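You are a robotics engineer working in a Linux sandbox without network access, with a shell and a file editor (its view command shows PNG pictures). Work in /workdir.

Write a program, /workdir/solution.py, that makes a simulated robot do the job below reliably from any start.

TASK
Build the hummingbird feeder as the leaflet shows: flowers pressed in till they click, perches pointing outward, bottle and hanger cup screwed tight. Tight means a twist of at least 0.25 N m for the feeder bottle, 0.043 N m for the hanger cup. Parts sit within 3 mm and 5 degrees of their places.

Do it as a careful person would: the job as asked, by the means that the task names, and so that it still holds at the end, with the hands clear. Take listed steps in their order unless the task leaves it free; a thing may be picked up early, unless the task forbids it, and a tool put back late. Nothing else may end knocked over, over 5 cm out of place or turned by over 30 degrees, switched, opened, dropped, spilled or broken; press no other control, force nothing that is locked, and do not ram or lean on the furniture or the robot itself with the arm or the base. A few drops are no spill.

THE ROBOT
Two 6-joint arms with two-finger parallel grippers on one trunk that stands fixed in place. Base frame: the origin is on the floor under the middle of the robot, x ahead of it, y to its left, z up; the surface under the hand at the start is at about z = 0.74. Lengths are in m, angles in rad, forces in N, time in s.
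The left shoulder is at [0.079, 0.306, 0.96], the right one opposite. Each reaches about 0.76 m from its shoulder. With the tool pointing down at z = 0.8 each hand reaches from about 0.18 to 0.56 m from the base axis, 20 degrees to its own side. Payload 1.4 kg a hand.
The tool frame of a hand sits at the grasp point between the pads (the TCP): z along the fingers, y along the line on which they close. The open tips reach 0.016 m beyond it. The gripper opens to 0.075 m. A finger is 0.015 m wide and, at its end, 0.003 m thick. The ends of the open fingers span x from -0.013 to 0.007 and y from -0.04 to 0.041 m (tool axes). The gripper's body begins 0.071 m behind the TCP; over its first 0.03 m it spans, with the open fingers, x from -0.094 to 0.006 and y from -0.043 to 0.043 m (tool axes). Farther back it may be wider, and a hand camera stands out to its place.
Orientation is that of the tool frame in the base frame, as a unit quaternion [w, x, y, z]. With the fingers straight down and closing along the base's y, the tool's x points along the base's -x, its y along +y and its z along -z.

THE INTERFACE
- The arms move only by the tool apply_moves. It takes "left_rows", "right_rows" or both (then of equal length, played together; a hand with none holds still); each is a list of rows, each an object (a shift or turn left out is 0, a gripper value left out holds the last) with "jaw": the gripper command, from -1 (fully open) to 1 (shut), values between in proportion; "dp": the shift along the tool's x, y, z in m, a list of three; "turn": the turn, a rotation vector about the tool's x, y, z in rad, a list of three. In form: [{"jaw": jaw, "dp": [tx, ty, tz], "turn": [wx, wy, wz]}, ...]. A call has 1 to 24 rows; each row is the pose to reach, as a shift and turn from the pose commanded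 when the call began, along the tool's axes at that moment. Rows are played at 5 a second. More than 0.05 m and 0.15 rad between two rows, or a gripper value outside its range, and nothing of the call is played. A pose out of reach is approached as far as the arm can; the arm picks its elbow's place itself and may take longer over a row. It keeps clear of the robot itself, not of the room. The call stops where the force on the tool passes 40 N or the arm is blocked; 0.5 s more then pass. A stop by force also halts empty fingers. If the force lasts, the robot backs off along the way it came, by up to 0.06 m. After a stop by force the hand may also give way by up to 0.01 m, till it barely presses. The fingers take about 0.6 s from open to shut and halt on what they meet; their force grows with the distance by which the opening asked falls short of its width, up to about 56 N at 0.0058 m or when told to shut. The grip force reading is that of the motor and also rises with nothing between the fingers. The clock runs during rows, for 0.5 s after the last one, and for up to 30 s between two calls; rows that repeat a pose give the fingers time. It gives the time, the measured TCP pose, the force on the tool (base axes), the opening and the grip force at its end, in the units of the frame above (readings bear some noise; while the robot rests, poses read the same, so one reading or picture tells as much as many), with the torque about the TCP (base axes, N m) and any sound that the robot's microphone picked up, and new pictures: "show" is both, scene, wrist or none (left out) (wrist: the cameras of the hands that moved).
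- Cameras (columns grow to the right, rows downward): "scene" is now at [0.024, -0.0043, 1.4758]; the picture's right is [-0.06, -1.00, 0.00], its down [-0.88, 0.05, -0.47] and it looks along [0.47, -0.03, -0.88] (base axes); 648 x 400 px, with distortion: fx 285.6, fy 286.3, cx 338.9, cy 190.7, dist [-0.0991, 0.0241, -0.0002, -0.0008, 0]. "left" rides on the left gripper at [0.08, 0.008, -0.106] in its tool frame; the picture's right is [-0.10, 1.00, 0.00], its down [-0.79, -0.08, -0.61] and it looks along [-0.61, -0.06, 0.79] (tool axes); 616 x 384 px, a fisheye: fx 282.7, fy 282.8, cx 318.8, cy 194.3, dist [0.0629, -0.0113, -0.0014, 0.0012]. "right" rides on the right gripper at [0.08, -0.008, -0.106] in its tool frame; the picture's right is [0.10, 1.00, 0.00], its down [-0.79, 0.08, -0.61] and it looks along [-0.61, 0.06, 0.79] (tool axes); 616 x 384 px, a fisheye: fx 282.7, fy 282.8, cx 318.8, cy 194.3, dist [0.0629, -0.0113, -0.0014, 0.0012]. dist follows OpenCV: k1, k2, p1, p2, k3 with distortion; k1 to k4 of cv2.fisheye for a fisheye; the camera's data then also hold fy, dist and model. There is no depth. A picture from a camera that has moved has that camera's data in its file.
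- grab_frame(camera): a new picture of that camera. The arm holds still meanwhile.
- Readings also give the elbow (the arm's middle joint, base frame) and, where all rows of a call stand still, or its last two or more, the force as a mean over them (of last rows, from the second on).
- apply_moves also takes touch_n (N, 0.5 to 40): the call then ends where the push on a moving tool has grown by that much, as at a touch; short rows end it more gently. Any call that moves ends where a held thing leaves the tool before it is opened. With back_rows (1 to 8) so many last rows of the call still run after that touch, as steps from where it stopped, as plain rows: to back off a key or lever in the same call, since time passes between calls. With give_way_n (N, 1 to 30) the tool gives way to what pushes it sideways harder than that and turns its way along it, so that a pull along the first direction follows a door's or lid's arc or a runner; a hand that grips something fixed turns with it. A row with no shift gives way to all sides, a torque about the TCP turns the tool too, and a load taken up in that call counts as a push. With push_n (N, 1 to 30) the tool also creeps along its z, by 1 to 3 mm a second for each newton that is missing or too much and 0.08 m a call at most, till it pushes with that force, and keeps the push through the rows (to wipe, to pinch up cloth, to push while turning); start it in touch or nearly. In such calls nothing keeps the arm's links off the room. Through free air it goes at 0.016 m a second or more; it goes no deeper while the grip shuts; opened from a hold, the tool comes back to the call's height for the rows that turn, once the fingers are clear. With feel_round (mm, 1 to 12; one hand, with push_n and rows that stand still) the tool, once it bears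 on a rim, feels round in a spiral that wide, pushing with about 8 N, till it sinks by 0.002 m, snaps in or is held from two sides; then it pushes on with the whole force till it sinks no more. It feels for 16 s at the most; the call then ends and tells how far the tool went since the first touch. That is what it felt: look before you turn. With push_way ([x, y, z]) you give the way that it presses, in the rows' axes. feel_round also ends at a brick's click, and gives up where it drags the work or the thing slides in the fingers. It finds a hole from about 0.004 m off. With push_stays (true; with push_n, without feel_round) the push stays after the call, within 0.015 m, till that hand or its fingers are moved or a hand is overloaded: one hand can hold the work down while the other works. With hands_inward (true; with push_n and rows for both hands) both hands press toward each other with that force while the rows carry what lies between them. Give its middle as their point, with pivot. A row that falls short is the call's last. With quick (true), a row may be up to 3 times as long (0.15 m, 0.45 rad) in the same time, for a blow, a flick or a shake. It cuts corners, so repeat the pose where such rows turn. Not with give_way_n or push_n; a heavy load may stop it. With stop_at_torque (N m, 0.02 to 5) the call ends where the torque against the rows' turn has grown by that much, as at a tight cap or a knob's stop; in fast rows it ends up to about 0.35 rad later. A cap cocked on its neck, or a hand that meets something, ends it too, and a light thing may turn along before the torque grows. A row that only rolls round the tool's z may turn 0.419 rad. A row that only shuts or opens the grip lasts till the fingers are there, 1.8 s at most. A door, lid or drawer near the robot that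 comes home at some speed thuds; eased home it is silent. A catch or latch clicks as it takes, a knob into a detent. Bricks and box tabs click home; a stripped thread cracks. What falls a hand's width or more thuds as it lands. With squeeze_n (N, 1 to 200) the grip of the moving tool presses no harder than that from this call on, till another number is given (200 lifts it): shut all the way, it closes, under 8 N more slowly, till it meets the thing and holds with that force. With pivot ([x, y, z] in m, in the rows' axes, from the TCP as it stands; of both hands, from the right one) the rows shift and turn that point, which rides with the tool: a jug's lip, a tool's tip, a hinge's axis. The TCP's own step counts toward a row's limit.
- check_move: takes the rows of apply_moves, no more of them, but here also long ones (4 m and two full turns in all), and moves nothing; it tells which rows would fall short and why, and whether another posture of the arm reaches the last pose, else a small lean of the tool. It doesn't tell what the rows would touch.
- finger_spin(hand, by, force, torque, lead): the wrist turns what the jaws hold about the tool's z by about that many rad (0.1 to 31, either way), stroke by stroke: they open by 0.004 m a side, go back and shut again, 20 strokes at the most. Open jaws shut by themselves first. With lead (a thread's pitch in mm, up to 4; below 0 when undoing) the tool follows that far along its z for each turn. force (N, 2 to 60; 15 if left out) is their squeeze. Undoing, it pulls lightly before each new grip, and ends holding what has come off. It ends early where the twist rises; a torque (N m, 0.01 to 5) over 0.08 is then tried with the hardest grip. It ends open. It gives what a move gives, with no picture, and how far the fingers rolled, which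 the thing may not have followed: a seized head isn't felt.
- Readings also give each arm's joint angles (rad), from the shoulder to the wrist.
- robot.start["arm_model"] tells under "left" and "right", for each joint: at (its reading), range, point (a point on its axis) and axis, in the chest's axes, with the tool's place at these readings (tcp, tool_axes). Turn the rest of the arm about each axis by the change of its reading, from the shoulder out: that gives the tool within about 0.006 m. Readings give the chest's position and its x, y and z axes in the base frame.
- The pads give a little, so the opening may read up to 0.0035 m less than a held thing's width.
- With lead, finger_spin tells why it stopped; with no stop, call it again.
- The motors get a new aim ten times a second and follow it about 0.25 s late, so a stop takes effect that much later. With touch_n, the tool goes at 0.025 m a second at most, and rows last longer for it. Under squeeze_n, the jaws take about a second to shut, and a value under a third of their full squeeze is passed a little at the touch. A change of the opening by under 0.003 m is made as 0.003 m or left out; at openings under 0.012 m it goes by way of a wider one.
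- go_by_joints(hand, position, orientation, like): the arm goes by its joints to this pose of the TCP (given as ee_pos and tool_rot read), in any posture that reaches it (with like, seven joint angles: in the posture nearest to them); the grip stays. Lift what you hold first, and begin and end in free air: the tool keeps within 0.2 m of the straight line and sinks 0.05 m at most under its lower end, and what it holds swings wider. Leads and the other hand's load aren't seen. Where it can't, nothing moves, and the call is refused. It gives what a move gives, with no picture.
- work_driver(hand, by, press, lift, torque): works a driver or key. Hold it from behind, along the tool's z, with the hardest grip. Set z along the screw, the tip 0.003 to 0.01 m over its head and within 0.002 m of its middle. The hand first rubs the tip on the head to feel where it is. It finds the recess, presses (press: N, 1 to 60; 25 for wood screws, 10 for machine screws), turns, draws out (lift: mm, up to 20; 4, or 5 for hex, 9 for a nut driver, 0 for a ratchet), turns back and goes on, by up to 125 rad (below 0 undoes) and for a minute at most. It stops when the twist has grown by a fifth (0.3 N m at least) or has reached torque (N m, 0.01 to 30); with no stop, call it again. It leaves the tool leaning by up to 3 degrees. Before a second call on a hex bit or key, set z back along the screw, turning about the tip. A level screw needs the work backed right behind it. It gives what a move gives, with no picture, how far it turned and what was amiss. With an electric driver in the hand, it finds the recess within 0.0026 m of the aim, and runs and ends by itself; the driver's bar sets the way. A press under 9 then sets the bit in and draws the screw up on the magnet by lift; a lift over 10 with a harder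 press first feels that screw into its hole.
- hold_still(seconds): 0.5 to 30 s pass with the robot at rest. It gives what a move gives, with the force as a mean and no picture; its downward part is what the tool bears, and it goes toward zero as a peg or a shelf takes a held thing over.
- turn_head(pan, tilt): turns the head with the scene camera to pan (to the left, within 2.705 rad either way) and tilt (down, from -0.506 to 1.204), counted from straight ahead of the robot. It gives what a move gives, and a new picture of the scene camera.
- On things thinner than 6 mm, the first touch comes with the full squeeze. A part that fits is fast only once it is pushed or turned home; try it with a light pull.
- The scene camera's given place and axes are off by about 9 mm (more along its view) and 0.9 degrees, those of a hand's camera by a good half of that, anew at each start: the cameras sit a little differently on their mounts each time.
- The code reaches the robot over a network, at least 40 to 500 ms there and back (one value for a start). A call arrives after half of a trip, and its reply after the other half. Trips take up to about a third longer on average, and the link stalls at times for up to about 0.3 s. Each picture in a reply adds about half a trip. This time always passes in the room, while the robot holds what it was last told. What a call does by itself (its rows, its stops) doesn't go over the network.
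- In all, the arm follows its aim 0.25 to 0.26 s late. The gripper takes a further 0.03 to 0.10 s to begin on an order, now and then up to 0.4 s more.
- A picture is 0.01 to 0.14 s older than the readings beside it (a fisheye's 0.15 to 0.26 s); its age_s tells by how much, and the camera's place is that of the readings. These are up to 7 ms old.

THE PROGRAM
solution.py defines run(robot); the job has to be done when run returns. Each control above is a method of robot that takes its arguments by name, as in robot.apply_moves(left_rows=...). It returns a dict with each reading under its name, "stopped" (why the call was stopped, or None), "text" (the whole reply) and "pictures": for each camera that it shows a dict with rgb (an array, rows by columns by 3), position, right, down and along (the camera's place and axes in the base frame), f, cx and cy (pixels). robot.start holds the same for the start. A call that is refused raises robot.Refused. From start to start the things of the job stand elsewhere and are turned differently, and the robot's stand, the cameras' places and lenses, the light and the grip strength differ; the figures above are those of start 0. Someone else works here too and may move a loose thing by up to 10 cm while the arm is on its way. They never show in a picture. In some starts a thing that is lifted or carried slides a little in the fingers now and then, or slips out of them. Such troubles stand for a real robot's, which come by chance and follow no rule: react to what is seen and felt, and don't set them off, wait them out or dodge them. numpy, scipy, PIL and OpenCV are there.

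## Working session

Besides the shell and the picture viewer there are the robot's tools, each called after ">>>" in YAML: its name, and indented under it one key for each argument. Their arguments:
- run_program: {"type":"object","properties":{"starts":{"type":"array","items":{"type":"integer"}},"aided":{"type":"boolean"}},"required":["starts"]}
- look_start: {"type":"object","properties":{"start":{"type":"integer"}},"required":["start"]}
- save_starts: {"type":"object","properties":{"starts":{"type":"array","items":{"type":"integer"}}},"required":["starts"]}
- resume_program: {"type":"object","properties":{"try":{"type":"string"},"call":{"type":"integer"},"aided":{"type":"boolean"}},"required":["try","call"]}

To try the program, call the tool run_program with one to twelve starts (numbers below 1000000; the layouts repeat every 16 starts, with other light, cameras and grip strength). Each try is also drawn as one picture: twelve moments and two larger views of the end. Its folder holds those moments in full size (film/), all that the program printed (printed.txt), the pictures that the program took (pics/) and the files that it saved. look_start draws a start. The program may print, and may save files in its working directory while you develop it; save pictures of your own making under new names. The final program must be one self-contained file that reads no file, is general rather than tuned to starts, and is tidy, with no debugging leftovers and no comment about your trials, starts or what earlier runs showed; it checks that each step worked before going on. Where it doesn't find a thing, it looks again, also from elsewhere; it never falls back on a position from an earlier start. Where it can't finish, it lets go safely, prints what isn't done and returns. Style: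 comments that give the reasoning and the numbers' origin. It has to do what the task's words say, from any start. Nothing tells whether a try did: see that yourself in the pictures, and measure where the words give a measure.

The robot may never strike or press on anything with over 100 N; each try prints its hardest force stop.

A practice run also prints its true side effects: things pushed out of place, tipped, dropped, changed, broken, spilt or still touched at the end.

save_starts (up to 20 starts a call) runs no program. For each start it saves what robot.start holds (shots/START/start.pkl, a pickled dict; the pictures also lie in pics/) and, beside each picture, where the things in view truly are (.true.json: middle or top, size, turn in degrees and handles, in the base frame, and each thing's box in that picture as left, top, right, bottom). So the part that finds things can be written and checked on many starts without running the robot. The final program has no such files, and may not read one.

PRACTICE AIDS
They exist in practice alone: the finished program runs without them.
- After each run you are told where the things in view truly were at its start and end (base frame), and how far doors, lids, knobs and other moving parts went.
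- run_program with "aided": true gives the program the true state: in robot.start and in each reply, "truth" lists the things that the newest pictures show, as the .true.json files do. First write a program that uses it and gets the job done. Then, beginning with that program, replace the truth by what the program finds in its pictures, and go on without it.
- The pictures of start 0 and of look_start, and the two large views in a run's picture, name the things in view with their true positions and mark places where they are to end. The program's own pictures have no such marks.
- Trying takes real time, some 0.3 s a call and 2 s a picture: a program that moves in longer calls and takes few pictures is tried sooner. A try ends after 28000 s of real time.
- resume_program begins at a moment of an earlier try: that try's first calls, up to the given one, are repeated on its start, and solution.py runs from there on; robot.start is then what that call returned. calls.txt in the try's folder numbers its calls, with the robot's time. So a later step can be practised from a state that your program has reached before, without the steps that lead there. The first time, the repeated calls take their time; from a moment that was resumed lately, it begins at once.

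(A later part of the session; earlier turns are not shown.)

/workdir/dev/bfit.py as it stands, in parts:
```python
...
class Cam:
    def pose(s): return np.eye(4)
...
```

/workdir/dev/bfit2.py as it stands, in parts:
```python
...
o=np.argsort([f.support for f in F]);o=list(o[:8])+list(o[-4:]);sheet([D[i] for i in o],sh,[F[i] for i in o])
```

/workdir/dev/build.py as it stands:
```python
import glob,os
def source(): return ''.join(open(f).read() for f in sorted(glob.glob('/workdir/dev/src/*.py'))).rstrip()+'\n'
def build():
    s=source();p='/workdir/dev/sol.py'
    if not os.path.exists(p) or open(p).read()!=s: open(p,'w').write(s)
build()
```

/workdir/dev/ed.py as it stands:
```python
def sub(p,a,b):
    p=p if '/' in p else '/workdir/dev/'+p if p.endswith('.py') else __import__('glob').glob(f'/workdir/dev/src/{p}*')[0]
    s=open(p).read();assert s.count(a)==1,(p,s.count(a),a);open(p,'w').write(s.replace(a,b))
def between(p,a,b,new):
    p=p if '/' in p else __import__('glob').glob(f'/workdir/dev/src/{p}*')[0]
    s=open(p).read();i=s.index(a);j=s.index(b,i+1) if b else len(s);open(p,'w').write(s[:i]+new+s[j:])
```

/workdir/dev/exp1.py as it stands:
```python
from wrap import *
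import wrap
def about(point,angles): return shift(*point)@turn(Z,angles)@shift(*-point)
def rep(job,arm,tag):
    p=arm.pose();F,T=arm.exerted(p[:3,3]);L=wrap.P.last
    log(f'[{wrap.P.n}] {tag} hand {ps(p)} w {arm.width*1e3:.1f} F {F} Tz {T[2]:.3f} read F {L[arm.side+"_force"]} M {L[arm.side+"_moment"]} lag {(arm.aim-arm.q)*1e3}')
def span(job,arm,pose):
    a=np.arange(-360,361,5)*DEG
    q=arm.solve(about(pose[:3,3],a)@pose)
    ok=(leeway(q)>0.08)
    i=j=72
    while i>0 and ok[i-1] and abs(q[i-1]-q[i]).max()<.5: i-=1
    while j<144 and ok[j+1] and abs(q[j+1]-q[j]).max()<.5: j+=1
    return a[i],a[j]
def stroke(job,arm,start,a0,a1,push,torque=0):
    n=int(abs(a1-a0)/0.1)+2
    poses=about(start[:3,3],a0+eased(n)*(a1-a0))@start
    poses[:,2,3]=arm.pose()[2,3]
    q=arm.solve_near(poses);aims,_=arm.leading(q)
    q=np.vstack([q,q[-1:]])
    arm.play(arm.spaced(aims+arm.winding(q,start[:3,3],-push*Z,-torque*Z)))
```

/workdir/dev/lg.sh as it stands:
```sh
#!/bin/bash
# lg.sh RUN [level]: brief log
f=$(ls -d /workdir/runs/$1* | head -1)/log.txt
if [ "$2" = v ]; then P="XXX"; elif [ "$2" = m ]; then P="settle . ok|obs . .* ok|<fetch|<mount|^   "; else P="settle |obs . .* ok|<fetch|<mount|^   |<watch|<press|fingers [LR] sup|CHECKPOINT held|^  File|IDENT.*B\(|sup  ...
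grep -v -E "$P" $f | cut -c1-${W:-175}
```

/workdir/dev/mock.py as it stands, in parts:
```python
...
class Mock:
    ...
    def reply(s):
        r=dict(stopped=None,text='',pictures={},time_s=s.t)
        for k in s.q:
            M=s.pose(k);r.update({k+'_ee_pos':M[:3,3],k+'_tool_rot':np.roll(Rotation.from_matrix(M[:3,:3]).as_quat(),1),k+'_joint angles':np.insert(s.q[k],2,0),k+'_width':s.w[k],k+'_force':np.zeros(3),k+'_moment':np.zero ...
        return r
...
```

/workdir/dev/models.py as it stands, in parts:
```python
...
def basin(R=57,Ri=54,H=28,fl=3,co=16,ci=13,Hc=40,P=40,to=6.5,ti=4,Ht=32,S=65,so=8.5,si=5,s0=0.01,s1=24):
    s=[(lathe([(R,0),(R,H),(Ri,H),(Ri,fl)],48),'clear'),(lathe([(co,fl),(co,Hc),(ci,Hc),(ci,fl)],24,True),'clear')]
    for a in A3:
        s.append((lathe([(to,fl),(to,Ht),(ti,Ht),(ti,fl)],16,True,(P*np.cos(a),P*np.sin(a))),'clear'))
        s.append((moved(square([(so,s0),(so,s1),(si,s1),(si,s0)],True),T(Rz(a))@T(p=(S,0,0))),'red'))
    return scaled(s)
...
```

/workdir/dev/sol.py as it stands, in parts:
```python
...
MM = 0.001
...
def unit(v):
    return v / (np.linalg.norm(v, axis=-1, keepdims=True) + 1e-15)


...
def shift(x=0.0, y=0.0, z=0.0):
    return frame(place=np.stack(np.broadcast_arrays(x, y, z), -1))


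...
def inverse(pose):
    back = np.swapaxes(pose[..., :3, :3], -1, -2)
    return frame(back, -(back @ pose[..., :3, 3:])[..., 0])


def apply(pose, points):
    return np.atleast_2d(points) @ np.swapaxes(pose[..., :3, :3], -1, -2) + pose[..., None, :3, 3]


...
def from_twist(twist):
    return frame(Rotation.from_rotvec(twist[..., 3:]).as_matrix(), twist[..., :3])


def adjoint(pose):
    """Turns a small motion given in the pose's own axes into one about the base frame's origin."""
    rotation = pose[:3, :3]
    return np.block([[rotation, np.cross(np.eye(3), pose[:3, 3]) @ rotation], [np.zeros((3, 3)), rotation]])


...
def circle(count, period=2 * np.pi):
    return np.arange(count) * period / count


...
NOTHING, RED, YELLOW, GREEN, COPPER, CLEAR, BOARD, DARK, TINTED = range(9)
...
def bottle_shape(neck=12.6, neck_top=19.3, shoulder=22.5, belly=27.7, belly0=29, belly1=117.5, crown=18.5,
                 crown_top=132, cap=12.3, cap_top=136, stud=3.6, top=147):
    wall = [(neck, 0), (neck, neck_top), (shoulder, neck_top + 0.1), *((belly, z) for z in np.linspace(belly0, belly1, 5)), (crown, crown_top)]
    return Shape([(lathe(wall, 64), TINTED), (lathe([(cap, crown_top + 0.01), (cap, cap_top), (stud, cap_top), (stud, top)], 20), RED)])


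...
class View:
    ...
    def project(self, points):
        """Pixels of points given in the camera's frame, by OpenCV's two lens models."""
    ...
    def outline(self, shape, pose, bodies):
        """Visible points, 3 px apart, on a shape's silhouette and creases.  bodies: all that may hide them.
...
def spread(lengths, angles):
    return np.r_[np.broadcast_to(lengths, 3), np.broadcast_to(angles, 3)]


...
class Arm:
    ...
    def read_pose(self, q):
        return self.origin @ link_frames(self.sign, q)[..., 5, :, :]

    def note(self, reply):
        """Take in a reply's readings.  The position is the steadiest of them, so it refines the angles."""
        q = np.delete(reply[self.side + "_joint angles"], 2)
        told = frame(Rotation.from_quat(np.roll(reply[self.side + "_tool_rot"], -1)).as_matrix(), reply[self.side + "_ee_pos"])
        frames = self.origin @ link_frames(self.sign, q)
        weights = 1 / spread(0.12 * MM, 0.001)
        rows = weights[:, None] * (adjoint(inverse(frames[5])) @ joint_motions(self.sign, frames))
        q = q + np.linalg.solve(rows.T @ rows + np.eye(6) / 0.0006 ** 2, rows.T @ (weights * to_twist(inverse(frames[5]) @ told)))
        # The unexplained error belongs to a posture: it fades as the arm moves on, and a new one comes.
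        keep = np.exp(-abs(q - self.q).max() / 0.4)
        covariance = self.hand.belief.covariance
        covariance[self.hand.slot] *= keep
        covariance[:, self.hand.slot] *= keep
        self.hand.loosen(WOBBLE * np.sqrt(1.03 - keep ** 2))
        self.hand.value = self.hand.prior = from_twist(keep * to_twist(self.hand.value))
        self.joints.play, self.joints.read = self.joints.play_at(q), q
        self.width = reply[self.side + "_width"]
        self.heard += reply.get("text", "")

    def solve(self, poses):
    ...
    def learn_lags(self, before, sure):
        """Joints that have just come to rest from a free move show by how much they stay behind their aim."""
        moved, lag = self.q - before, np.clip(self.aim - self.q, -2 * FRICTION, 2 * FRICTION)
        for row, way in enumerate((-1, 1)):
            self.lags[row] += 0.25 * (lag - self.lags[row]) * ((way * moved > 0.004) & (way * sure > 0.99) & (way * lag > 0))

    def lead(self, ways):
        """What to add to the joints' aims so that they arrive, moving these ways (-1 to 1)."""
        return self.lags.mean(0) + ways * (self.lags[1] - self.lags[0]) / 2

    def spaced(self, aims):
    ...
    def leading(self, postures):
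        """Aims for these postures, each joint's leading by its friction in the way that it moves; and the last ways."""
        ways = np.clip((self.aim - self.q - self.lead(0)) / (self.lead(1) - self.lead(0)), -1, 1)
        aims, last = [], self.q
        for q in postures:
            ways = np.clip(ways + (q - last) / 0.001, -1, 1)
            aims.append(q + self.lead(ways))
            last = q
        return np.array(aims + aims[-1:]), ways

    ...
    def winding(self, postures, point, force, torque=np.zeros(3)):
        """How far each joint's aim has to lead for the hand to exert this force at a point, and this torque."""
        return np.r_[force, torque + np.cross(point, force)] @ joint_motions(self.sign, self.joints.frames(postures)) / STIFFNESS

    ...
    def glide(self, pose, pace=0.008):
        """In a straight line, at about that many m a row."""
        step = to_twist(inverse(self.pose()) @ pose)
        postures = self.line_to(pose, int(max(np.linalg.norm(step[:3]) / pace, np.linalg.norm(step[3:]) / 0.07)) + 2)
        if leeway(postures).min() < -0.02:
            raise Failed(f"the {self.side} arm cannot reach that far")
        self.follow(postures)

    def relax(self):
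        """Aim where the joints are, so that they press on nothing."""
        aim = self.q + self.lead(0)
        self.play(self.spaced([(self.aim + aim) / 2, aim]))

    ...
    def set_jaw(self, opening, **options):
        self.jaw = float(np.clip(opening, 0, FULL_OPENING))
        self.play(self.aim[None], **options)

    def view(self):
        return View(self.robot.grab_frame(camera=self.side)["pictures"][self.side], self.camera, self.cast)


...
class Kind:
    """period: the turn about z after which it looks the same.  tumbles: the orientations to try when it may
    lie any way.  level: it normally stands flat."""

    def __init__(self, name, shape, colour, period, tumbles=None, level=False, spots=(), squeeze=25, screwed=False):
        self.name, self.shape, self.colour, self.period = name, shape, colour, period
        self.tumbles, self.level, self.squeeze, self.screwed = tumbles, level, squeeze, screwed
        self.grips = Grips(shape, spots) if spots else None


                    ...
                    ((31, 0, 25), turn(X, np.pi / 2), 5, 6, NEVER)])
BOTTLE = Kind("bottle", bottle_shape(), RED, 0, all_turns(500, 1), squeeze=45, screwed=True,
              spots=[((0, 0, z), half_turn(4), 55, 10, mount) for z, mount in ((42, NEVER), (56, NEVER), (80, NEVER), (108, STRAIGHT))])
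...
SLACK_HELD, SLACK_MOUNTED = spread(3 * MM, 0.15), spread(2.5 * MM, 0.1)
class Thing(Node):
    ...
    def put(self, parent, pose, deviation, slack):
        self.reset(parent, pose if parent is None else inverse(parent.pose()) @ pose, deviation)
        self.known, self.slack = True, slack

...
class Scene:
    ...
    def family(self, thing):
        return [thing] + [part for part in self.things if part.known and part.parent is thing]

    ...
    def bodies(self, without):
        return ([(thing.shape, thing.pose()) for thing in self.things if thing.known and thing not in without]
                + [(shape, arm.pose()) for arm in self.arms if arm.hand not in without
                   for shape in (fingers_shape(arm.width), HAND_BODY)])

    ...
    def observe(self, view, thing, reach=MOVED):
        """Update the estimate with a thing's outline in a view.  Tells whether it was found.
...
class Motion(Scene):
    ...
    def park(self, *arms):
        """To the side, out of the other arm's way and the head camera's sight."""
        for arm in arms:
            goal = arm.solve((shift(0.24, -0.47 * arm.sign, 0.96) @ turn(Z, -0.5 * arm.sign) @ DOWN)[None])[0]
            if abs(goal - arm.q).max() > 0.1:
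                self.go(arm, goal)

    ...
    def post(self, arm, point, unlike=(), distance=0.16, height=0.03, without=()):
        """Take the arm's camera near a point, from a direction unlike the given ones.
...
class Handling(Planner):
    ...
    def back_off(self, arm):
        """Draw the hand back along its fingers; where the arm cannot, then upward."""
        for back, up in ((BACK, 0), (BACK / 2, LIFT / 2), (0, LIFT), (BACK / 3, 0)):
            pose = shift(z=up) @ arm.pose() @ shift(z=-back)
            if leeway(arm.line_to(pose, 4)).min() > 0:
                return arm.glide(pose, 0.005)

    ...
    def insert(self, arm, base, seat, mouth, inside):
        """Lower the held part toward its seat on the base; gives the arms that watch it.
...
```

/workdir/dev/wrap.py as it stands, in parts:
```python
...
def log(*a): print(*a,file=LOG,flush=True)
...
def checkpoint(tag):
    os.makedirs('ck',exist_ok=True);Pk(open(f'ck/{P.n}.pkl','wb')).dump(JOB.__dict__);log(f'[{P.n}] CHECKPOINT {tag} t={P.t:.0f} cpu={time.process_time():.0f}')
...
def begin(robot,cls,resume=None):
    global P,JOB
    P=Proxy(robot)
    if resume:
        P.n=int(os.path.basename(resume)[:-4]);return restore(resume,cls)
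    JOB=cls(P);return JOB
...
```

View /workdir/runs/028_start11/film.png

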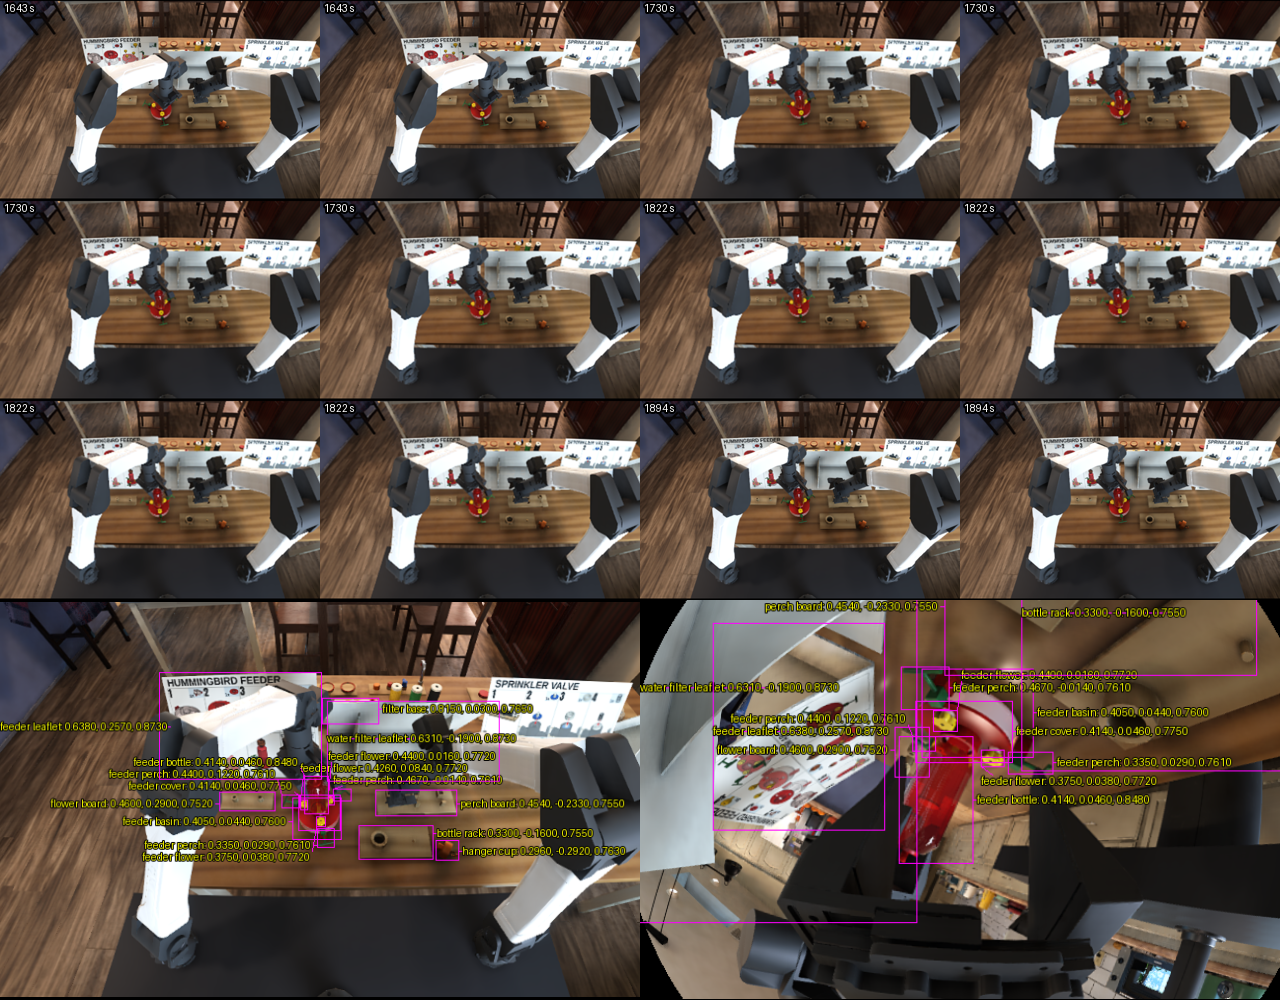

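```bash
cd /workdir/tmp/m; python3 - <<'E'
import pickle,numpy as np
np.set_printoptions(precision=1,suppress=True,linewidth=200)
def load(p):
    f=open(p,'rb');o=[]
    while 1:
        try:o.append(pickle.load(f))
        except EOFError:return o
for r,sel in (('024',lambda d:d['n']<858),('028',lambda d:d['n']<915)):
  for d in load(f'/workdir/runs/{r}_start11/fr.pkl'):
    if sel(d): print(d['n'],d['side'][0],d['held'],d['F'],(d['aims'][-1]-d['q'])*1e3,np.sign(np.round(d['q']-d['q0'],3)).astype(int))
E
```

```text
797 r None [0.0, 0.2, -0.9] [ -3.  -11.6 -12.8   6.1   1.6  -3.4] [ 0 -1 -1  1  0  0]
799 r None [-0.1, 1.5, -0.2] [ -8.9  -3.5   9.7 -14.5 -10.  -10.6] [-1 -1  1 -1 -1 -1]
801 r None [-0.6, -0.6, 1.4] [ -5.1  14.5   5.1 -11.6   7.9  -7.5] [-1  1  1 -1  1 -1]
802 r None [0.1, -0.2, 0.0] [-1.5  0.6 -1.3 -9.9 -1.4  1. ] [ 1  1 -1 -1  0 -1]
804 r None [0.1, -1.6, 0.1] [ -1.8   3.8   7.7 -11.2   6.1  -7.4] [ 1  1  1 -1  1 -1]
805 r None [-0.2, 0.0, -1.0] [ -0.5  -6.5 -12.    2.9   0.3   0.2] [ 0 -1 -1  1 -1  0]
806 r None [0.0, -0.2, -0.6] [-1.8  0.9 -2.4 -2.1 -2.  -0.1] [1 0 1 0 0 0]
807 r None [-0.3, 0.0, 1.0] [-0.3  0.7 -1.9 -3.8 -1.9  0.3] [-1  0  0  1  0  0]
808 r bottle [0.7, 1.1, -1.8] [ -4.9  -9.1 -14.5   1.7  -1.7  -3.4] [-1 -1 -1  1  0 -1]
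811 r bottle [-0.2, 0.2, -2.1] [ -4.8   3.3  -9.2 -25.1 -33.9  -6.9] [-1  1 -1 -1 -1 -1]
813 l None [-0.1, 0.8, 0.6] [-4.8 -7.4  3.1  1.3  3.1 -7.1] [-1 -1  1  1  1  0]
816 l None [-0.1, 0.5, 0.5] [-1.7 14.8  8.6 -8.  -4.4 -5.3] [ 1  1 -1 -1 -1  1]
818 l None [0.9, -0.4, 0.4] [ -4.8  13.5  12.3 -12.8 -12.9   5. ] [-1  1  1 -1 -1  1]
820 l None [-0.9, 0.8, -0.2] [ 4.9  7.6  3.9 -5.8  6.6  7.8] [ 1  1 -1 -1  1  1]
821 l None [0.3, 0.2, 0.0] [ 1.1 -0.3 -0.  13.7 -0.6 -4.9] [-1 -1  0  1  0 -1]
822 l None [0.9, 0.2, 0.1] [ 1.7 -2.3 11.1  5.8  0.4 -0.3] [-1  1  1  1 -1  0]
823 l None [-1.7, 0.6, -1.1] [ 0.3 -0.9 -1.7 -1.  -1.  -0.4] [ 0 -1  1  0  1  0]
824 l None [-0.6, -0.2, -0.4] [ 0.7 -1.1 -1.1 -2.7 -1.4 -0.4] [ 0  0 -1  1  0  0]
825 r bottle [0.6, 0.5, -0.7] [-1.4 -2.5  2.1 -2.6 -2.   0.6] [ 1  1 -1  0  0  0]
826 r bottle [0.7, 0.6, -0.1] [-1.2 -2.2  2.  -2.4 -2.   0.5] [0 0 0 0 0 0]
827 r None [-0.4, 0.6, -0.8] [ -7.4 -10.  -12.1   5.4 -13.9  -8.6] [-1 -1 -1  1 -1 -1]
831 r None [0.9, -0.6, 0.0] [-1.2 -6.6 -3.9 -2.1 10.2  8.8] [-1 -1 -1  1  1  1]
834 l bottle [0.0, 0.0, -1.4] [-3.7  7.9 -2.9 -1.8 12.6 -5.4] [ 1 -1  1  1  1 -1]
838 r None [-0.3, -0.2, 0.3] [ 4.7 11.8  1.6 -5.5 -9.3 -3.2] [ 1  1  1 -1 -1 -1]
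842 r None [-1.3, -1.0, 0.4] [ -4.3  11.  -13.9   3.6  -5.7  -1.5] [-1  1 -1  1 -1 -1]
845 l bottle [-1.5, 1.1, -1.6] [  6.2   4.7 -15.6   8.3  18.3  11.1] [ 1  1 -1  1  1  1]
848 l bottle [1.9, -1.0, -2.3] [  0.8 -23.9   5.7  -3.8  -0.1   0.4] [-1 -1  1 -1 -1  0]
849 l bottle [1.5, -1.1, -1.9] [ -1.7 -26.6   4.4   2.   11.6   1.3] [-1 -1  1 -1  1 -1]
850 l bottle [-0.3, -0.3, -1.5] [ -4.8 -27.1   3.5  -2.3   3.4   4.7] [-1 -1  1 -1 -1  1]
851 l bottle [0.9, -1.0, -1.1] [ -1.3 -28.2   7.3  -2.   10.5   0.4] [ 1 -1  1  1  1  0]
852 l bottle [0.1, -0.3, -1.9] [ -0.9 -26.3  -2.1  -3.7  11.4   0.5] [ 1 -1  1 -1  0  0]
855 l bottle [0.2, 0.5, -0.4] [ -1.5 -16.4   6.   -9.6  -1.1  -7.5] [-1  0  1 -1 -1 -1]
856 l bottle [1.4, -0.2, -1.1] [ -3.5 -22.7  11.7 -14.9   2.6  -6.2] [-1 -1  1  0 -1 -1]
857 l bottle [0.9, -0.4, -2.1] [ -5.9 -27.    7.2  -9.6  -1.7  -8.7] [ 1  0  1 -1  1  0]
883 l bottle [-1.0, 0.8, -4.1] [  0.  -20.6 -21.7   7.3  -5.5  -3.3] [ 1 -1 -1  1  1  0]
884 l bottle [0.9, -0.8, -2.8] [ -3.5 -18.6  -1.   -4.8 -15.8  -2.1] [-1  1  0 -1  0 -1]
885 l bottle [-0.6, 0.7, -3.7] [ -1.3 -18.5  -1.7   1.8 -14.8   4.7] [1 0 0 1 0 1]
886 l bottle [0.6, -0.6, -3.7] [  0.4 -19.9 -14.4  -4.8 -15.4  -3.5] [ 0  0  0 -1  0 -1]
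887 l bottle [0.2, -0.6, -3.4] [  0.2 -22.8  -5.2   6.  -17.4   5.5] [ 0 -1  1  1  0  1]
888 l bottle [-0.1, -0.4, -4.9] [ -0.2 -26.2 -15.5   0.6 -16.5  -3.7] [ 0  0  0 -1 -1 -1]
889 l bottle [0.3, -0.4, -2.9] [ -0.4 -31.   -3.    0.7 -17.2   0.7] [1 0 1 1 0 0]
890 l bottle [1.3, -0.1, -2.8] [  1.   -3.2  -9.   -1.3 -12.8   5.7] [-1  1  1 -1  0  1]
891 l bottle [-0.5, 1.0, -3.2] [  2.7 -19.6 -12.9   0.5 -14.2   1. ] [ 1  0 -1  1  1  0]
892 l bottle [0.2, -0.2, -3.1] [  1.6  -5.4  -2.5  -2.6 -13.5   0.8] [-1  1  1 -1  0  0]
893 l bottle [-0.6, 0.0, -4.4] [  4.3 -18.2  -1.9   3.8 -13.6   0.9] [1 0 0 1 0 0]
894 l bottle [-0.7, 0.4, -2.1] [  1.1  -5.9  -2.2  -6.3 -13.4   1.2] [-1  1  0 -1  0  0]
895 l bottle [0.4, -1.0, -3.1] [  5.2 -16.2  -1.4  -0.4 -13.1   1.2] [ 1 -1  0  0  0  0]
896 l bottle [-1.0, 2.1, -0.3] [  1.7   9.9  -2.3  -9.3 -11.7   0.8] [-1  1  1 -1  0  0]
897 l bottle [-1.0, 0.5, -1.2] [  1.5  -2.6   0.2 -12.1 -13.9   0.7] [-1  0 -1  1 -1  0]
898 l bottle [-0.7, 1.2, 1.5] [-0.6 11.4  7.1  0.3  7.2  0.5] [ 1  1  0 -1  1  0]
899 l bottle [0.7, 0.8, 6.3] [ 0.3 31.9 18.7 -1.  25.2  0.7] [ 0  1  1 -1  0  0]
900 l bottle [-1.2, 1.0, -0.9] [-0.3 -1.3 -0.  -3.3  3.8  0.7] [ 1 -1 -1  1 -1  0]
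902 l bottle [-0.5, 0.3, -3.8] [ -1.9 -20.7 -18.7   7.9  -4.   -1. ] [-1 -1 -1  1  1  0]
903 l bottle [0.6, -1.1, -2.8] [ -3.8 -19.8   4.6  -8.2 -16.6  -9.5] [-1  0  1 -1 -1 -1]
904 l bottle [1.8, -0.9, -3.0] [  1.5 -19.  -17.8   3.2 -15.6  -7.4] [ 1 -1  0 -1  0  0]
905 l bottle [0.7, -0.4, -3.8] [  0.8 -23.1 -17.9   7.8 -17.2  -8.6] [ 0  1 -1  1  0  0]
906 l bottle [0.1, 0.1, -4.6] [  0.6 -25.3 -18.5   8.3 -18.7  -9.9] [0 0 0 0 0 0]
907 l bottle [-0.4, 0.2, -4.0] [  0.2 -28.2 -16.3   2.5 -20.4 -11.2] [ 0  0 -1  1  0  0]
908 l bottle [0.1, 0.8, -4.1] [  1.8 -28.9 -15.5  -4.8 -18.3  -1.3] [-1  0 -1 -1 -1 -1]
909 l bottle [-1.7, 1.2, -0.2] [  0.9  -2.3   6.9   0.2 -11.9   8.4] [ 0  1  1 -1 -1  1]
910 l bottle [-1.4, 0.7, -4.5] [  1.  -23.2 -15.6   7.1 -12.1   9.3] [ 0 -1 -1  1  0  0]
911 l bottle [-0.8, 0.6, -4.6] [  0.7 -20.  -12.8  -6.4 -11.6   8. ] [ 0  1 -1 -1  0  1]
912 l bottle [0.3, -0.2, -4.7] [  0.2 -19.5  -3.    5.9 -14.5   2.5] [ 0  0  0  1  1 -1]
913 l bottle [-0.1, -0.3, -2.2] [  0.6  -4.   -4.5  -2.4 -13.6   5.7] [ 0  1  1 -1  0  1]
914 l bottle [0.5, 0.1, -1.0] [  0.1  -2.3  -3.2   8.6 -15.1  -4.9] [ 0  0  0  1  0 -1]
```

```bash
cd /workdir/dev; python3 - <<'E'
from ed import *
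sub('50','''        moved, lag = self.q - before, np.clip(self.aim - self.q, -2 * FRICTION, 2 * FRICTION)
''','''        moved, lag = self.q - before, np.clip(self.aim - self.q - self.bearing(self.q), -2 * FRICTION, 2 * FRICTION)
''')
sub('50','''    def lead(self, ways):
        """What to add to the joints' aims so that they arrive, moving these ways (-1 to 1)."""
        return self.lags.mean(0) + ways * (self.lags[1] - self.lags[0]) / 2
''','''    def bearing(self, q):
        """How far the joints' aims have to lead to bear the held part."""
        if not self.held:
            return np.zeros(6)
        return self.winding(q, apply(self.read_pose(q) @ self.held.value, self.held.shape.centre)[0], self.held.kind.weight * Z)

    def lead(self, ways, q=None):
        """What to add to the joints' aims so that they arrive, moving these ways (-1 to 1)."""
        return self.lags.mean(0) + ways * (self.lags[1] - self.lags[0]) / 2 + self.bearing(self.q if q is None else q)
''')
sub('50','aims.append(q + self.lead(ways))','aims.append(q + self.lead(ways, q))')
sub('55','''    lie any way.  level: it normally stands flat."""''','''    lie any way.  level: it normally stands flat.  squeeze, weight: in N."""''')
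sub('55','squeeze=25, screwed=False):','squeeze=25, weight=0.0, screwed=False):')
sub('55','''        self.tumbles, self.level, self.squeeze, self.screwed = tumbles, level, squeeze, screwed
''','''        self.tumbles, self.level, self.squeeze, self.weight, self.screwed = tumbles, level, squeeze, weight, screwed
''')
sub('55','squeeze=45, screwed=True','squeeze=45, weight=1.6, screwed=True')
sub('50','''        self.heard += reply.get("text", "")
''','''        self.force, self.twist = np.array(reply[self.side + "_force"]), reply[self.side + "_moment"][2]
        self.heard += reply.get("text", "")
''')
E
cat bfit2.py; cd /workdir/tmp/m;  python3 - <<'E'
import pickle,numpy as np,glob,collections
def load(p):
    f=open(p,'rb');o=[]
    while 1:
        try:o.append(pickle.load(f))
        except EOFError:return o
D=collections.defaultdict(list)
for p in glob.glob('/workdir/runs/0*/fr.pkl'):
    for d in load(p):
        if 'F' in d and abs(d['q']-d['q0']).max()>0.1: D[d['held']].append(d['F'])
for k,v in D.items(): print(k,len(v),np.median(v,0),np.std(v,0))
E
```

```text
from bfit import *
import inspect
D=pickle.load(open('/workdir/tmp/bottle_views.pkl','rb'))
D=[d for d in D if np.linalg.norm(apply(d[2],BOTTLE.shape.centre))<.27];print(len(D))
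par={k:v.default for k,v in inspect.signature(bottle_shape).parameters.items()};par['G']=sol.GRAZING*20
def score(p):
    sol.GRAZING=p['G']/20;sh=bottle_shape(**{k:v for k,v in p.items() if k!='G'});F=fitall(D,sh,(4,3,2,2));return np.mean([f.support for f in F]),F,sh
best,F,sh=score(par);print(best)
for step in (1.5,1,.5):
    for k in par:
        if k in('top',): continue
        for s in (step,-step):
            moved=False
            while 1:
                p=dict(par);p[k]+=s*(.5 if k in('neck','belly','stud','cap') else 1)
                sc,f,s2=score(p)
                if sc<=best+.001: break
                best,F,sh,par,moved=sc,f,s2,p,True
            if moved: break
    sol.GRAZING=par['G']/20;F=fitall(D,sh,WIDE[2:]);D=[(n,v,f.pose,o) for (n,v,p,o),f in zip(D,F)];best,F,sh=score(par)
    print(round(best,3),par,flush=True)
print([(d[0],round(float(f.support),2)) for d,f in zip(D,F)])
o=np.argsort([f.support for f in F]);o=list(o[:8])+list(o[-4:]);sheet([D[i] for i in o],sh,[F[i] for i in o])
None 221 [ 0.1 -0.1  0. ] [0.6920536  0.70744374 0.69856135]
flower 14 [-0.15  0.1  -0.2 ] [0.90113307 0.70149258 1.08194836]
perch 18 [-0.25  0.15 -0.2 ] [0.95699181 0.78136079 0.6389855 ]
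bottle 72 [-0.1   0.15  5.35] [1.22917765 0.99693105 6.55709595]
```

```bash
cd /workdir; ls runs/027_start11/ck; cat > /workdir/solution.py <<'E'
import sys; sys.path.insert(0,'/workdir/dev')
from exp1 import *
import copy
def run(robot):
    job=begin(robot,Job,'/workdir/runs/027_start11/ck/1004.pkl')
    try:
        arm=job.left;spot=job.right;b=job.bottle
        out=[]
        own=b.shape;blind=bottle_shape();blind.colours[:]=NOTHING;blind.glossy[:]=False
        def keep(a,tag):
            v=a.view();job.observe(v,job.basin);job.observe(v,job.basin,0)
            w=copy.copy(v);w.camera=None
            out.append((tag,w,job.basin.pose(),job.bodies([b])));pickle.dump(out,open('views.pkl','wb'))
        arm.relax();arm.held=None
        b.put(job.basin,job.basin.pose()@shift(z=.0225),spread(.1*MM,.001),SLACK_MOUNTED);b.shape=blind
        keep(arm,'held');keep(spot,'spot')
        arm.set_jaw(.07);keep(arm,'open');job.back_off(arm);keep(arm,'back')
        arm.glide(arm.pose()@shift(z=-.035));keep(arm,'back2')
        checkpoint('free')
        job.park(arm,spot)
        for a in (spot,arm):
            ways=[]
            for h,d in ((.15,.2),(.09,.22),(.15,.16),(.1,.2)):
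                p=apply(job.basin.pose(),np.array([0,0,h]))[0]
                try: job.post(a,p,ways,d,without=job.family(job.basin))
                except Failed: continue
                ways.append(unit(p-a.camera.pose()[:3,3]));keep(a,f'{a.side}{h}')
            job.park(a)
        b.shape=own;checkpoint('parked')
    except Exception:
        log(traceback.format_exc()); print('EXC')
E
sed -i 's/^        if not hasattr(a,.lags.).*/&\n        if not hasattr(a,"force"): a.force=np.zeros(3);a.twist=0./' dev/wrap.py
cd tmp/m; cat /workdir/dev/bfit.py
```

```text
1001.pkl
1004.pkl
1007.pkl
1010.pkl
1013.pkl
1016.pkl
992.pkl
995.pkl
998.pkl
import sys;sys.path.insert(0,'/workdir/dev')
from wrap import *
import wrap,glob,json
class Cam:
    def pose(s): return np.eye(4)
def picture(run,n):
    calls=[int(l.split()[0]) for l in open(run+'/calls.txt') if 'grab_frame' in l or 'turn_head' in l]
    fs=sorted((f for f in glob.glob(f'{run}/pics/*.png') if '/000_' not in f),key=lambda f:int(f.split('/')[-1].split('_')[0]));calls=calls[-len(fs):]
    f=[f for c,f in zip(calls,fs) if c<=n][-1];d=json.load(open(f[:-4]+'.json'));d['rgb']=cv2.imread(f)[:,:,::-1]
    return View(d,Cam(),colour_cast(d['rgb']))
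def records(name,runs):
    out=[]
    for run in runs:
        run=f'/workdir/runs/{run}';f=open(run+'/rec.pkl','rb');seen=set()
        while 1:
            try: r=pickle.load(f)
            except EOFError: break
            if r['thing']==name and r['n'] not in seen:
                seen.add(r['n']);out.append((run[14:17]+'_%d'%r['n'],picture(run,r['n']),r['rel'],[(fingers_shape(r['width']),inverse(r['mount'])),(HAND_BODY,inverse(r['mount']))]))
    return out
def fitall(D,shape,reaches=WIDE[2:],sd=spread(.004,.06)):
    return [Fit(v,[(shape,np.eye(4))],o,p,np.diag(sd**2),reaches) for _,v,p,o in D]
def sheet(D,shape,fits):
    ims=[]
    for (n,v,p,o),f in zip(D,fits):
        im=overlay(v,[(shape,f.pose)],o);cv2.putText(im,f'{n} {f.support:.2f}',(3,12),0,.45,(255,255,255),1);ims.append(im)
    while len(ims)%4: ims.append(ims[0]*0)
    cv2.imwrite('/workdir/tmp/a.png',np.vstack([np.hstack(ims[i:i+4]) for i in range(0,len(ims),4)]))
if __name__=='__main__':
    D=records('bottle',[r.split('/')[-1] for r in sorted(glob.glob('/workdir/runs/0[12][1-9]_*')+glob.glob('/workdir/runs/020_*')) if os.path.exists(r+'/rec.pkl')])
    job=restore('/workdir/runs/022_start11/ck/831.pkl',Job);c=inverse(job.left.camera.pose())
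    D.append(('831',picture('/workdir/runs/022_start11',831),c@job.bottle.pose(),[(s,c@p) for s,p in job.bodies([job.bottle])[-4:]]))
    F=fitall(D,BOTTLE.shape,WIDE);print([(d[0],round(f.support,2)) for d,f in zip(D,F)])
    D=[(n,v,f.pose,o) for (n,v,p,o),f in zip(D,F)];pickle.dump(D,open('/workdir/tmp/bottle_views.pkl','wb'))
```

>>> resume_program:
  try: "027_start11"
  call: 1004

```text
start 11: the program ran to its end; ended at 2013 s after 51 calls; force stops 0; side effects: none; picture: runs/029_start11/film.png
truly, at the start (base frame, m): feeder basin middle [0.425, 0.039, 0.76], turned -79.0 degrees; feeder cover middle [0.338, 0.229, 0.749], turned 70.0 degrees; feeder perch middle [0.464, -0.422, 0.747], turned -174.0 degrees; feeder perch middle [0.42, -0.168, 0.765], turned 72.0 degrees; feeder perch middle [0.231, -0.102, 0.747], turned 139.0 degrees; feeder flower middle [0.365, 0.338, 0.752], turned 27.0 degrees; feeder flower middle [0.307, 0.109, 0.752], turned 20.0 degrees; feeder flower middle [0.276, 0.053, 0.752], turned 66.0 degrees; feeder bottle middle [0.252, -0.2, 0.768], turned -107.0 degrees; hanger cup middle [0.296, -0.292, 0.763], turned -121.0 degrees; bottle rack middle [0.33, -0.16, 0.755], turned -90.0 degrees; perch board middle [0.454, -0.233, 0.755], turned -89.0 degrees; water filter leaflet middle [0.631, -0.19, 0.873], turned 90.0 degrees; flower board middle [0.46, 0.29, 0.752], turned -90.0 degrees; feeder leaflet middle [0.638, 0.257, 0.873], turned -90.0 degrees
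truly, at the end (base frame, m): feeder basin middle [0.39, 0.049, 0.76], turned -169.0 degrees; feeder cover middle [0.392, 0.041, 0.775], turned -49.0 degrees; feeder perch middle [0.331, -0.013, 0.761], turned -138.0 degrees; feeder perch middle [0.469, 0.016, 0.761], turned -18.0 degrees; feeder perch middle [0.375, 0.121, 0.761], turned 101.0 degrees; feeder flower middle [0.43, 0.028, 0.772], turned 72.0 degrees; feeder flower middle [0.384, 0.08, 0.772], turned -48.0 degrees; feeder flower middle [0.362, 0.015, 0.772], turned 163.0 degrees; feeder bottle middle [0.392, 0.041, 0.837], turned -149.0 degrees; hanger cup middle [0.296, -0.292, 0.763], turned -121.0 degrees; new diaphragm middle [0.36, -0.63, 0.749], turned -90.0 degrees; flower board middle [0.46, 0.29, 0.752], turned -90.0 degrees; perch board middle [0.454, -0.233, 0.755], turned -89.0 degrees; bottle rack middle [0.33, -0.16, 0.755], turned -90.0 degrees; valve leaflet middle [0.629, -0.63, 0.873], turned -90.0 degrees; valve bonnet middle [0.41, -0.85, 0.832], turned -90.0 degrees
```

```bash
cd /workdir/tmp/m; W=230 /workdir/dev/lg.sh 029 v | grep -v -E "settle |<press" 
```

```text
[1006] obs L basin ok sup 0.80 n 538 rel [-0.2 0.0 1.6 mm 0.0 -0.1 -0.7 deg] own 0.4 0.5s
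[1006] obs L basin ok sup 0.79 n 538 rel [0.0 -0.0 0.1 mm -0.0 -0.0 -0.0 deg] own 0.0 0.4s
[1007] obs R basin ok sup 0.85 n 479 rel [0.1 0.1 0.1 mm 0.0 -0.0 -0.0 deg] own 0.1 0.4s
[1007] obs R basin ok sup 0.85 n 478 rel [0.0 0.0 0.0 mm 0.0 -0.0 -0.0 deg] own 0.1 0.4s
[1009] obs L basin ok sup 0.81 n 538 rel [-0.2 0.5 0.2 mm 0.1 0.0 -0.0 deg] own 0.0 0.4s
[1009] obs L basin ok sup 0.81 n 537 rel [-0.0 0.0 0.0 mm -0.0 0.0 -0.0 deg] own 0.0 0.5s
[1011] obs L basin ok sup 0.80 n 539 rel [-0.5 0.0 0.6 mm -0.0 -0.0 -0.1 deg] own 0.1 0.4s
[1011] obs L basin ok sup 0.80 n 540 rel [0.0 -0.0 0.0 mm -0.0 -0.0 -0.0 deg] own 0.0 0.4s
[1013] obs L basin ok sup 0.81 n 522 rel [0.5 -0.0 0.1 mm -0.1 -0.2 -0.0 deg] own 0.0 0.4s
[1013] obs L basin ok sup 0.82 n 518 rel [0.0 0.0 -0.0 mm -0.0 -0.0 -0.0 deg] own 0.0 0.4s
[1013] CHECKPOINT free t=1913 cpu=11
[1023] obs R basin ok sup 0.87 n 498 rel [0.7 -0.0 0.6 mm -0.3 -0.0 -0.4 deg] own 0.2 0.4s
[1023] obs R basin ok sup 0.87 n 497 rel [0.0 -0.0 0.0 mm -0.0 0.0 -0.0 deg] own 0.0 0.4s
[1026] obs R basin ok sup 0.85 n 590 rel [-0.6 0.1 1.3 mm -0.0 -0.0 0.1 deg] own 0.1 0.4s
[1026] obs R basin ok sup 0.85 n 591 rel [0.0 -0.0 -0.0 mm -0.0 -0.0 -0.0 deg] own 0.0 0.4s
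[1031] obs R basin ok sup 0.80 n 423 rel [-2.8 2.9 3.4 mm 0.4 0.4 -0.2 deg] own 0.5 0.4s
[1031] obs R basin ok sup 0.81 n 428 rel [-0.1 0.1 0.2 mm 0.0 -0.0 -0.0 deg] own 0.0 0.4s
[1034] obs R basin ok sup 0.86 n 519 rel [-1.4 1.1 -0.5 mm -0.1 -0.2 -0.1 deg] own 0.3 0.4s
[1034] obs R basin ok sup 0.86 n 520 rel [-0.0 -0.0 -0.0 mm -0.0 -0.0 0.0 deg] own 0.0 0.4s
[1041] obs L basin ok sup 0.85 n 585 rel [-0.4 -0.5 1.4 mm -0.0 0.0 -0.1 deg] own 0.1 0.4s
[1041] obs L basin ok sup 0.85 n 583 rel [-0.0 -0.0 0.0 mm -0.0 0.0 -0.0 deg] own 0.0 0.4s
[1044] obs L basin ok sup 0.87 n 615 rel [1.2 0.5 -0.1 mm -0.1 0.1 -0.1 deg] own 0.1 0.4s
[1044] obs L basin ok sup 0.88 n 611 rel [-0.0 -0.0 -0.0 mm -0.0 0.0 0.0 deg] own 0.0 0.4s
[1049] obs L basin ok sup 0.83 n 208 rel [-1.5 0.7 0.3 mm -0.1 0.2 -0.3 deg] own 0.1 0.3s
[1049] obs L basin ok sup 0.81 n 208 rel [0.0 -0.1 -0.1 mm -0.1 0.0 -0.0 deg] own 0.0 0.3s
[1052] obs L basin ok sup 0.79 n 166 rel [-0.3 1.0 0.3 mm 0.1 0.1 -0.1 deg] own 0.0 0.3s
[1052] obs L basin ok sup 0.80 n 166 rel [-0.0 0.0 0.1 mm 0.0 0.0 -0.0 deg] own 0.0 0.3s
[1055] CHECKPOINT parked t=2013 cpu=19
```

```bash
cat > /workdir/dev/bv.py <<'E'
import sys;sys.path.insert(0,'/workdir/dev')
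from wrap import *
D=pickle.load(open('/workdir/runs/029_start11/views.pkl','rb'))
def sheet(D,shape,seat,size=400,cols=4,lo=0,hi=1):
    ims=[]
    for tag,v,b,o in D:
        p=b@shift(z=seat);own=[(shape,p)]
        pts=v.outline(shape,p,o+own)[0];z=apply(inverse(p)@v.pose,pts)[:,2]
        U=v.project(pts[(z>lo)&(z<hi)])
        if len(U)<3: continue
        c=(U.min(0)+U.max(0))/2;h=max(np.ptp(U,axis=0).max()/2+8,20);k=size/2/h
        M=np.array([[k,0,size/2-k*c[0]],[0,k,size/2-k*c[1]]])
        im=cv2.warpAffine(np.clip(v.image*1.4,0,255).astype(np.uint8)[:,:,::-1],M,(size,size),flags=cv2.INTER_CUBIC)
        for q in (v.project(pts)@M[:,:2].T+M[:,2]).round().astype(int): cv2.circle(im,tuple(q.tolist()),1,(255,255,0),-1)
        cv2.putText(im,tag,(3,12),0,.45,(255,255,255),1);ims.append(im)
    while len(ims)%cols: ims.append(ims[0]*0)
    cv2.imwrite('/workdir/tmp/a.png',np.vstack([np.hstack(ims[i:i+cols]) for i in range(0,len(ims),cols)]))
if __name__=='__main__':
    sheet([D[i] for i in (0,1,3,4,5,6,7,8,9,10,11,12)],BOTTLE.shape,.0225,lo=float(sys.argv[1]))
E
cd /workdir/tmp/m; OMP_NUM_THREADS=1 python3 /workdir/dev/bv.py 0.105
```

```text
(no output)
```

View /workdir/tmp/a.png

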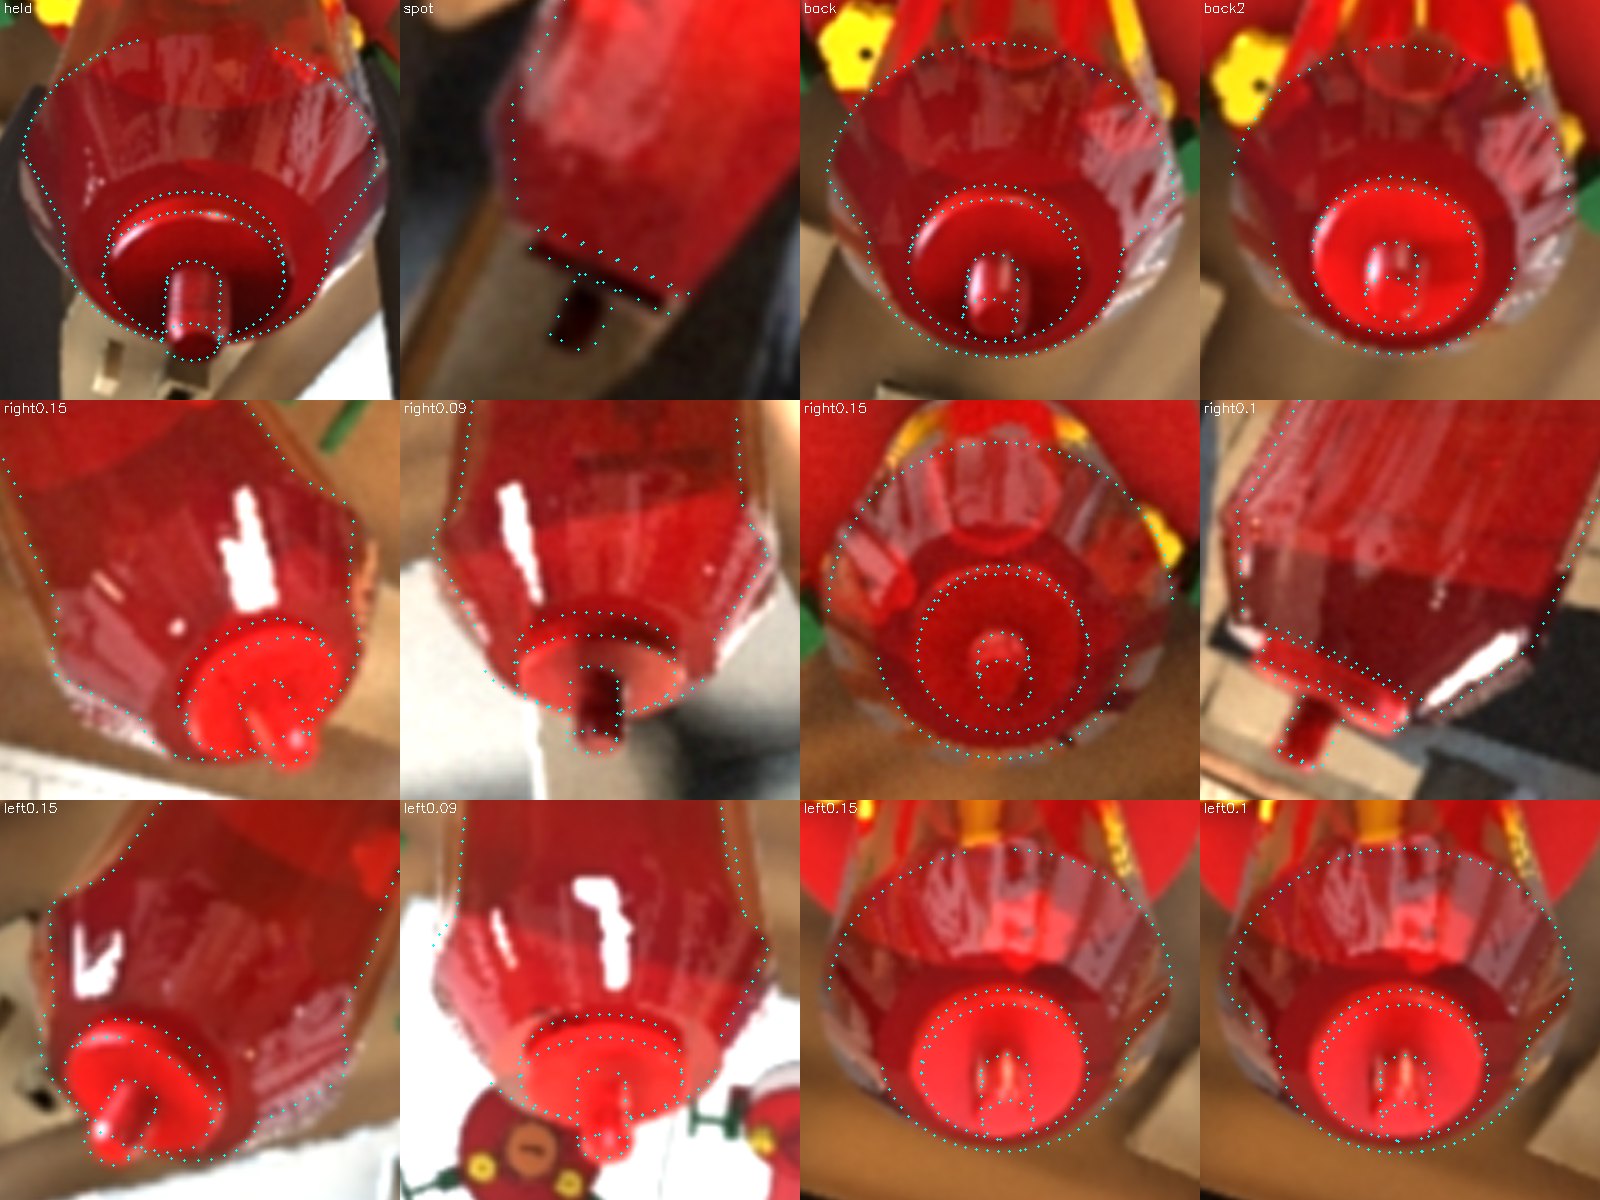

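```bash
cat > /workdir/dev/bv2.py <<'E'
from bv import *
rng=np.random.default_rng(0)
A=adjoint(shift(z=.11));sd=np.r_[.002,.002,.002,.04,.04,0]
for i,(tag,v,b,o) in enumerate(D):
    p=b@shift(z=.0225);out=[]
    for k in range(4):
        st=p@from_twist(A@(rng.normal(size=6)*sd*.6))
        f=Fit(v,[(BOTTLE.shape,np.eye(4))],o,st,A@np.diag(sd**2)@A.T,WIDE)
        out.append(np.r_[(inverse(p)@f.pose)[:3,3]*1e3,(inverse(p)@f.pose@shift(z=.12))[:3,3]*1e3-[0,0,120],f.support])
    e=apply(inverse(p),v.pose[:3,3])[0]-[0,0,.07]
    print(tag,'eye',np.round(unit(e),2),round(np.linalg.norm(e),2),'neck/top/sup',np.round(np.mean(out,0),1),'sd',np.round(np.std(out,0),1))
E
cd /workdir/tmp/m; OMP_NUM_THREADS=1 python3 /workdir/dev/bv2.py
```

```text
held eye [-0.16 -0.45  0.88] 0.16 neck/top/sup [ 0.3 -0.4  0.8 -0.8 -0.4  0.8  0.6] sd [0.4 0.3 0.1 0.1 0.2 0.1 0. ]
spot eye [0.51 0.82 0.25] 0.31 neck/top/sup [-1.7  0.6  1.  -1.3 -0.5  1.   0.8] sd [0.4 0.9 0.1 0.8 1.  0.2 0. ]
open eye [-0.16 -0.45  0.88] 0.16 neck/top/sup [-0.4 -1.7  0.7 -0.8 -0.3  0.6  0.6] sd [0.3 1.4 0.1 0.2 0.2 0.1 0. ]
back eye [-0.14 -0.37  0.92] 0.19 neck/top/sup [-0.2  0.9  0.3 -1.1 -0.4  0.2  0.6] sd [1.1 2.6 0.6 0.1 0.4 0.5 0. ]
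back2 eye [-0.13 -0.32  0.94] 0.23 neck/top/sup [-1.2 -2.   0.5 -0.9 -0.7  0.4  0.6] sd [2.5 2.5 0.5 0.1 0.3 0.5 0. ]
right0.15 eye [0.61 0.22 0.76] 0.24 neck/top/sup [ 0.4 -0.5  0.7 -0.8 -0.7  0.6  0.8] sd [1.3 0.9 0.6 0.8 0.3 0.6 0. ]
right0.09 eye [ 0.27 -0.65  0.71] 0.22 neck/top/sup [-1.8  0.8 -0.  -1.2  0.3 -0.   0.7] sd [0.6 1.6 0.3 0.2 0.4 0.3 0. ]
right0.15 eye [-0.11  0.22  0.97] 0.21 neck/top/sup [ 0.6  0.8 -0.9 -0.8  0.6 -1.   0.6] sd [2.4 2.4 0.9 0.2 0.4 0.9 0.1]
right0.1 eye [0.03 0.91 0.42] 0.2 neck/top/sup [-0.8  2.6  1.1 -1.2  0.6  1.   0.5] sd [0.4 2.1 0.1 0.1 1.3 0.2 0. ]
left0.15 eye [-0.14 -0.64  0.76] 0.24 neck/top/sup [ 0.8 -0.3 -0.4 -0.3 -0.4 -0.6  0.6] sd [1.1 4.3 0.5 0.3 0.8 0.4 0.1]
left0.09 eye [ 0.67 -0.18  0.72] 0.22 neck/top/sup [ 0.5  1.1  1.1 -0.8  0.1  1.   0.6] sd [1.2 0.9 0.5 0.9 0.5 0.5 0. ]
left0.15 eye [-0.42  0.09  0.9 ] 0.21 neck/top/sup [ 1.1 -0.1 -0.8 -0.6 -0.8 -0.9  0.7] sd [1.6 2.2 0.4 0.3 0.1 0.4 0. ]
left0.1 eye [-0.42  0.09  0.9 ] 0.21 neck/top/sup [-0.9 -3.3 -0.1 -1.3 -0.8 -0.1  0.7] sd [0.6 4.1 0.1 0.1 0.1 0.2 0. ]
```

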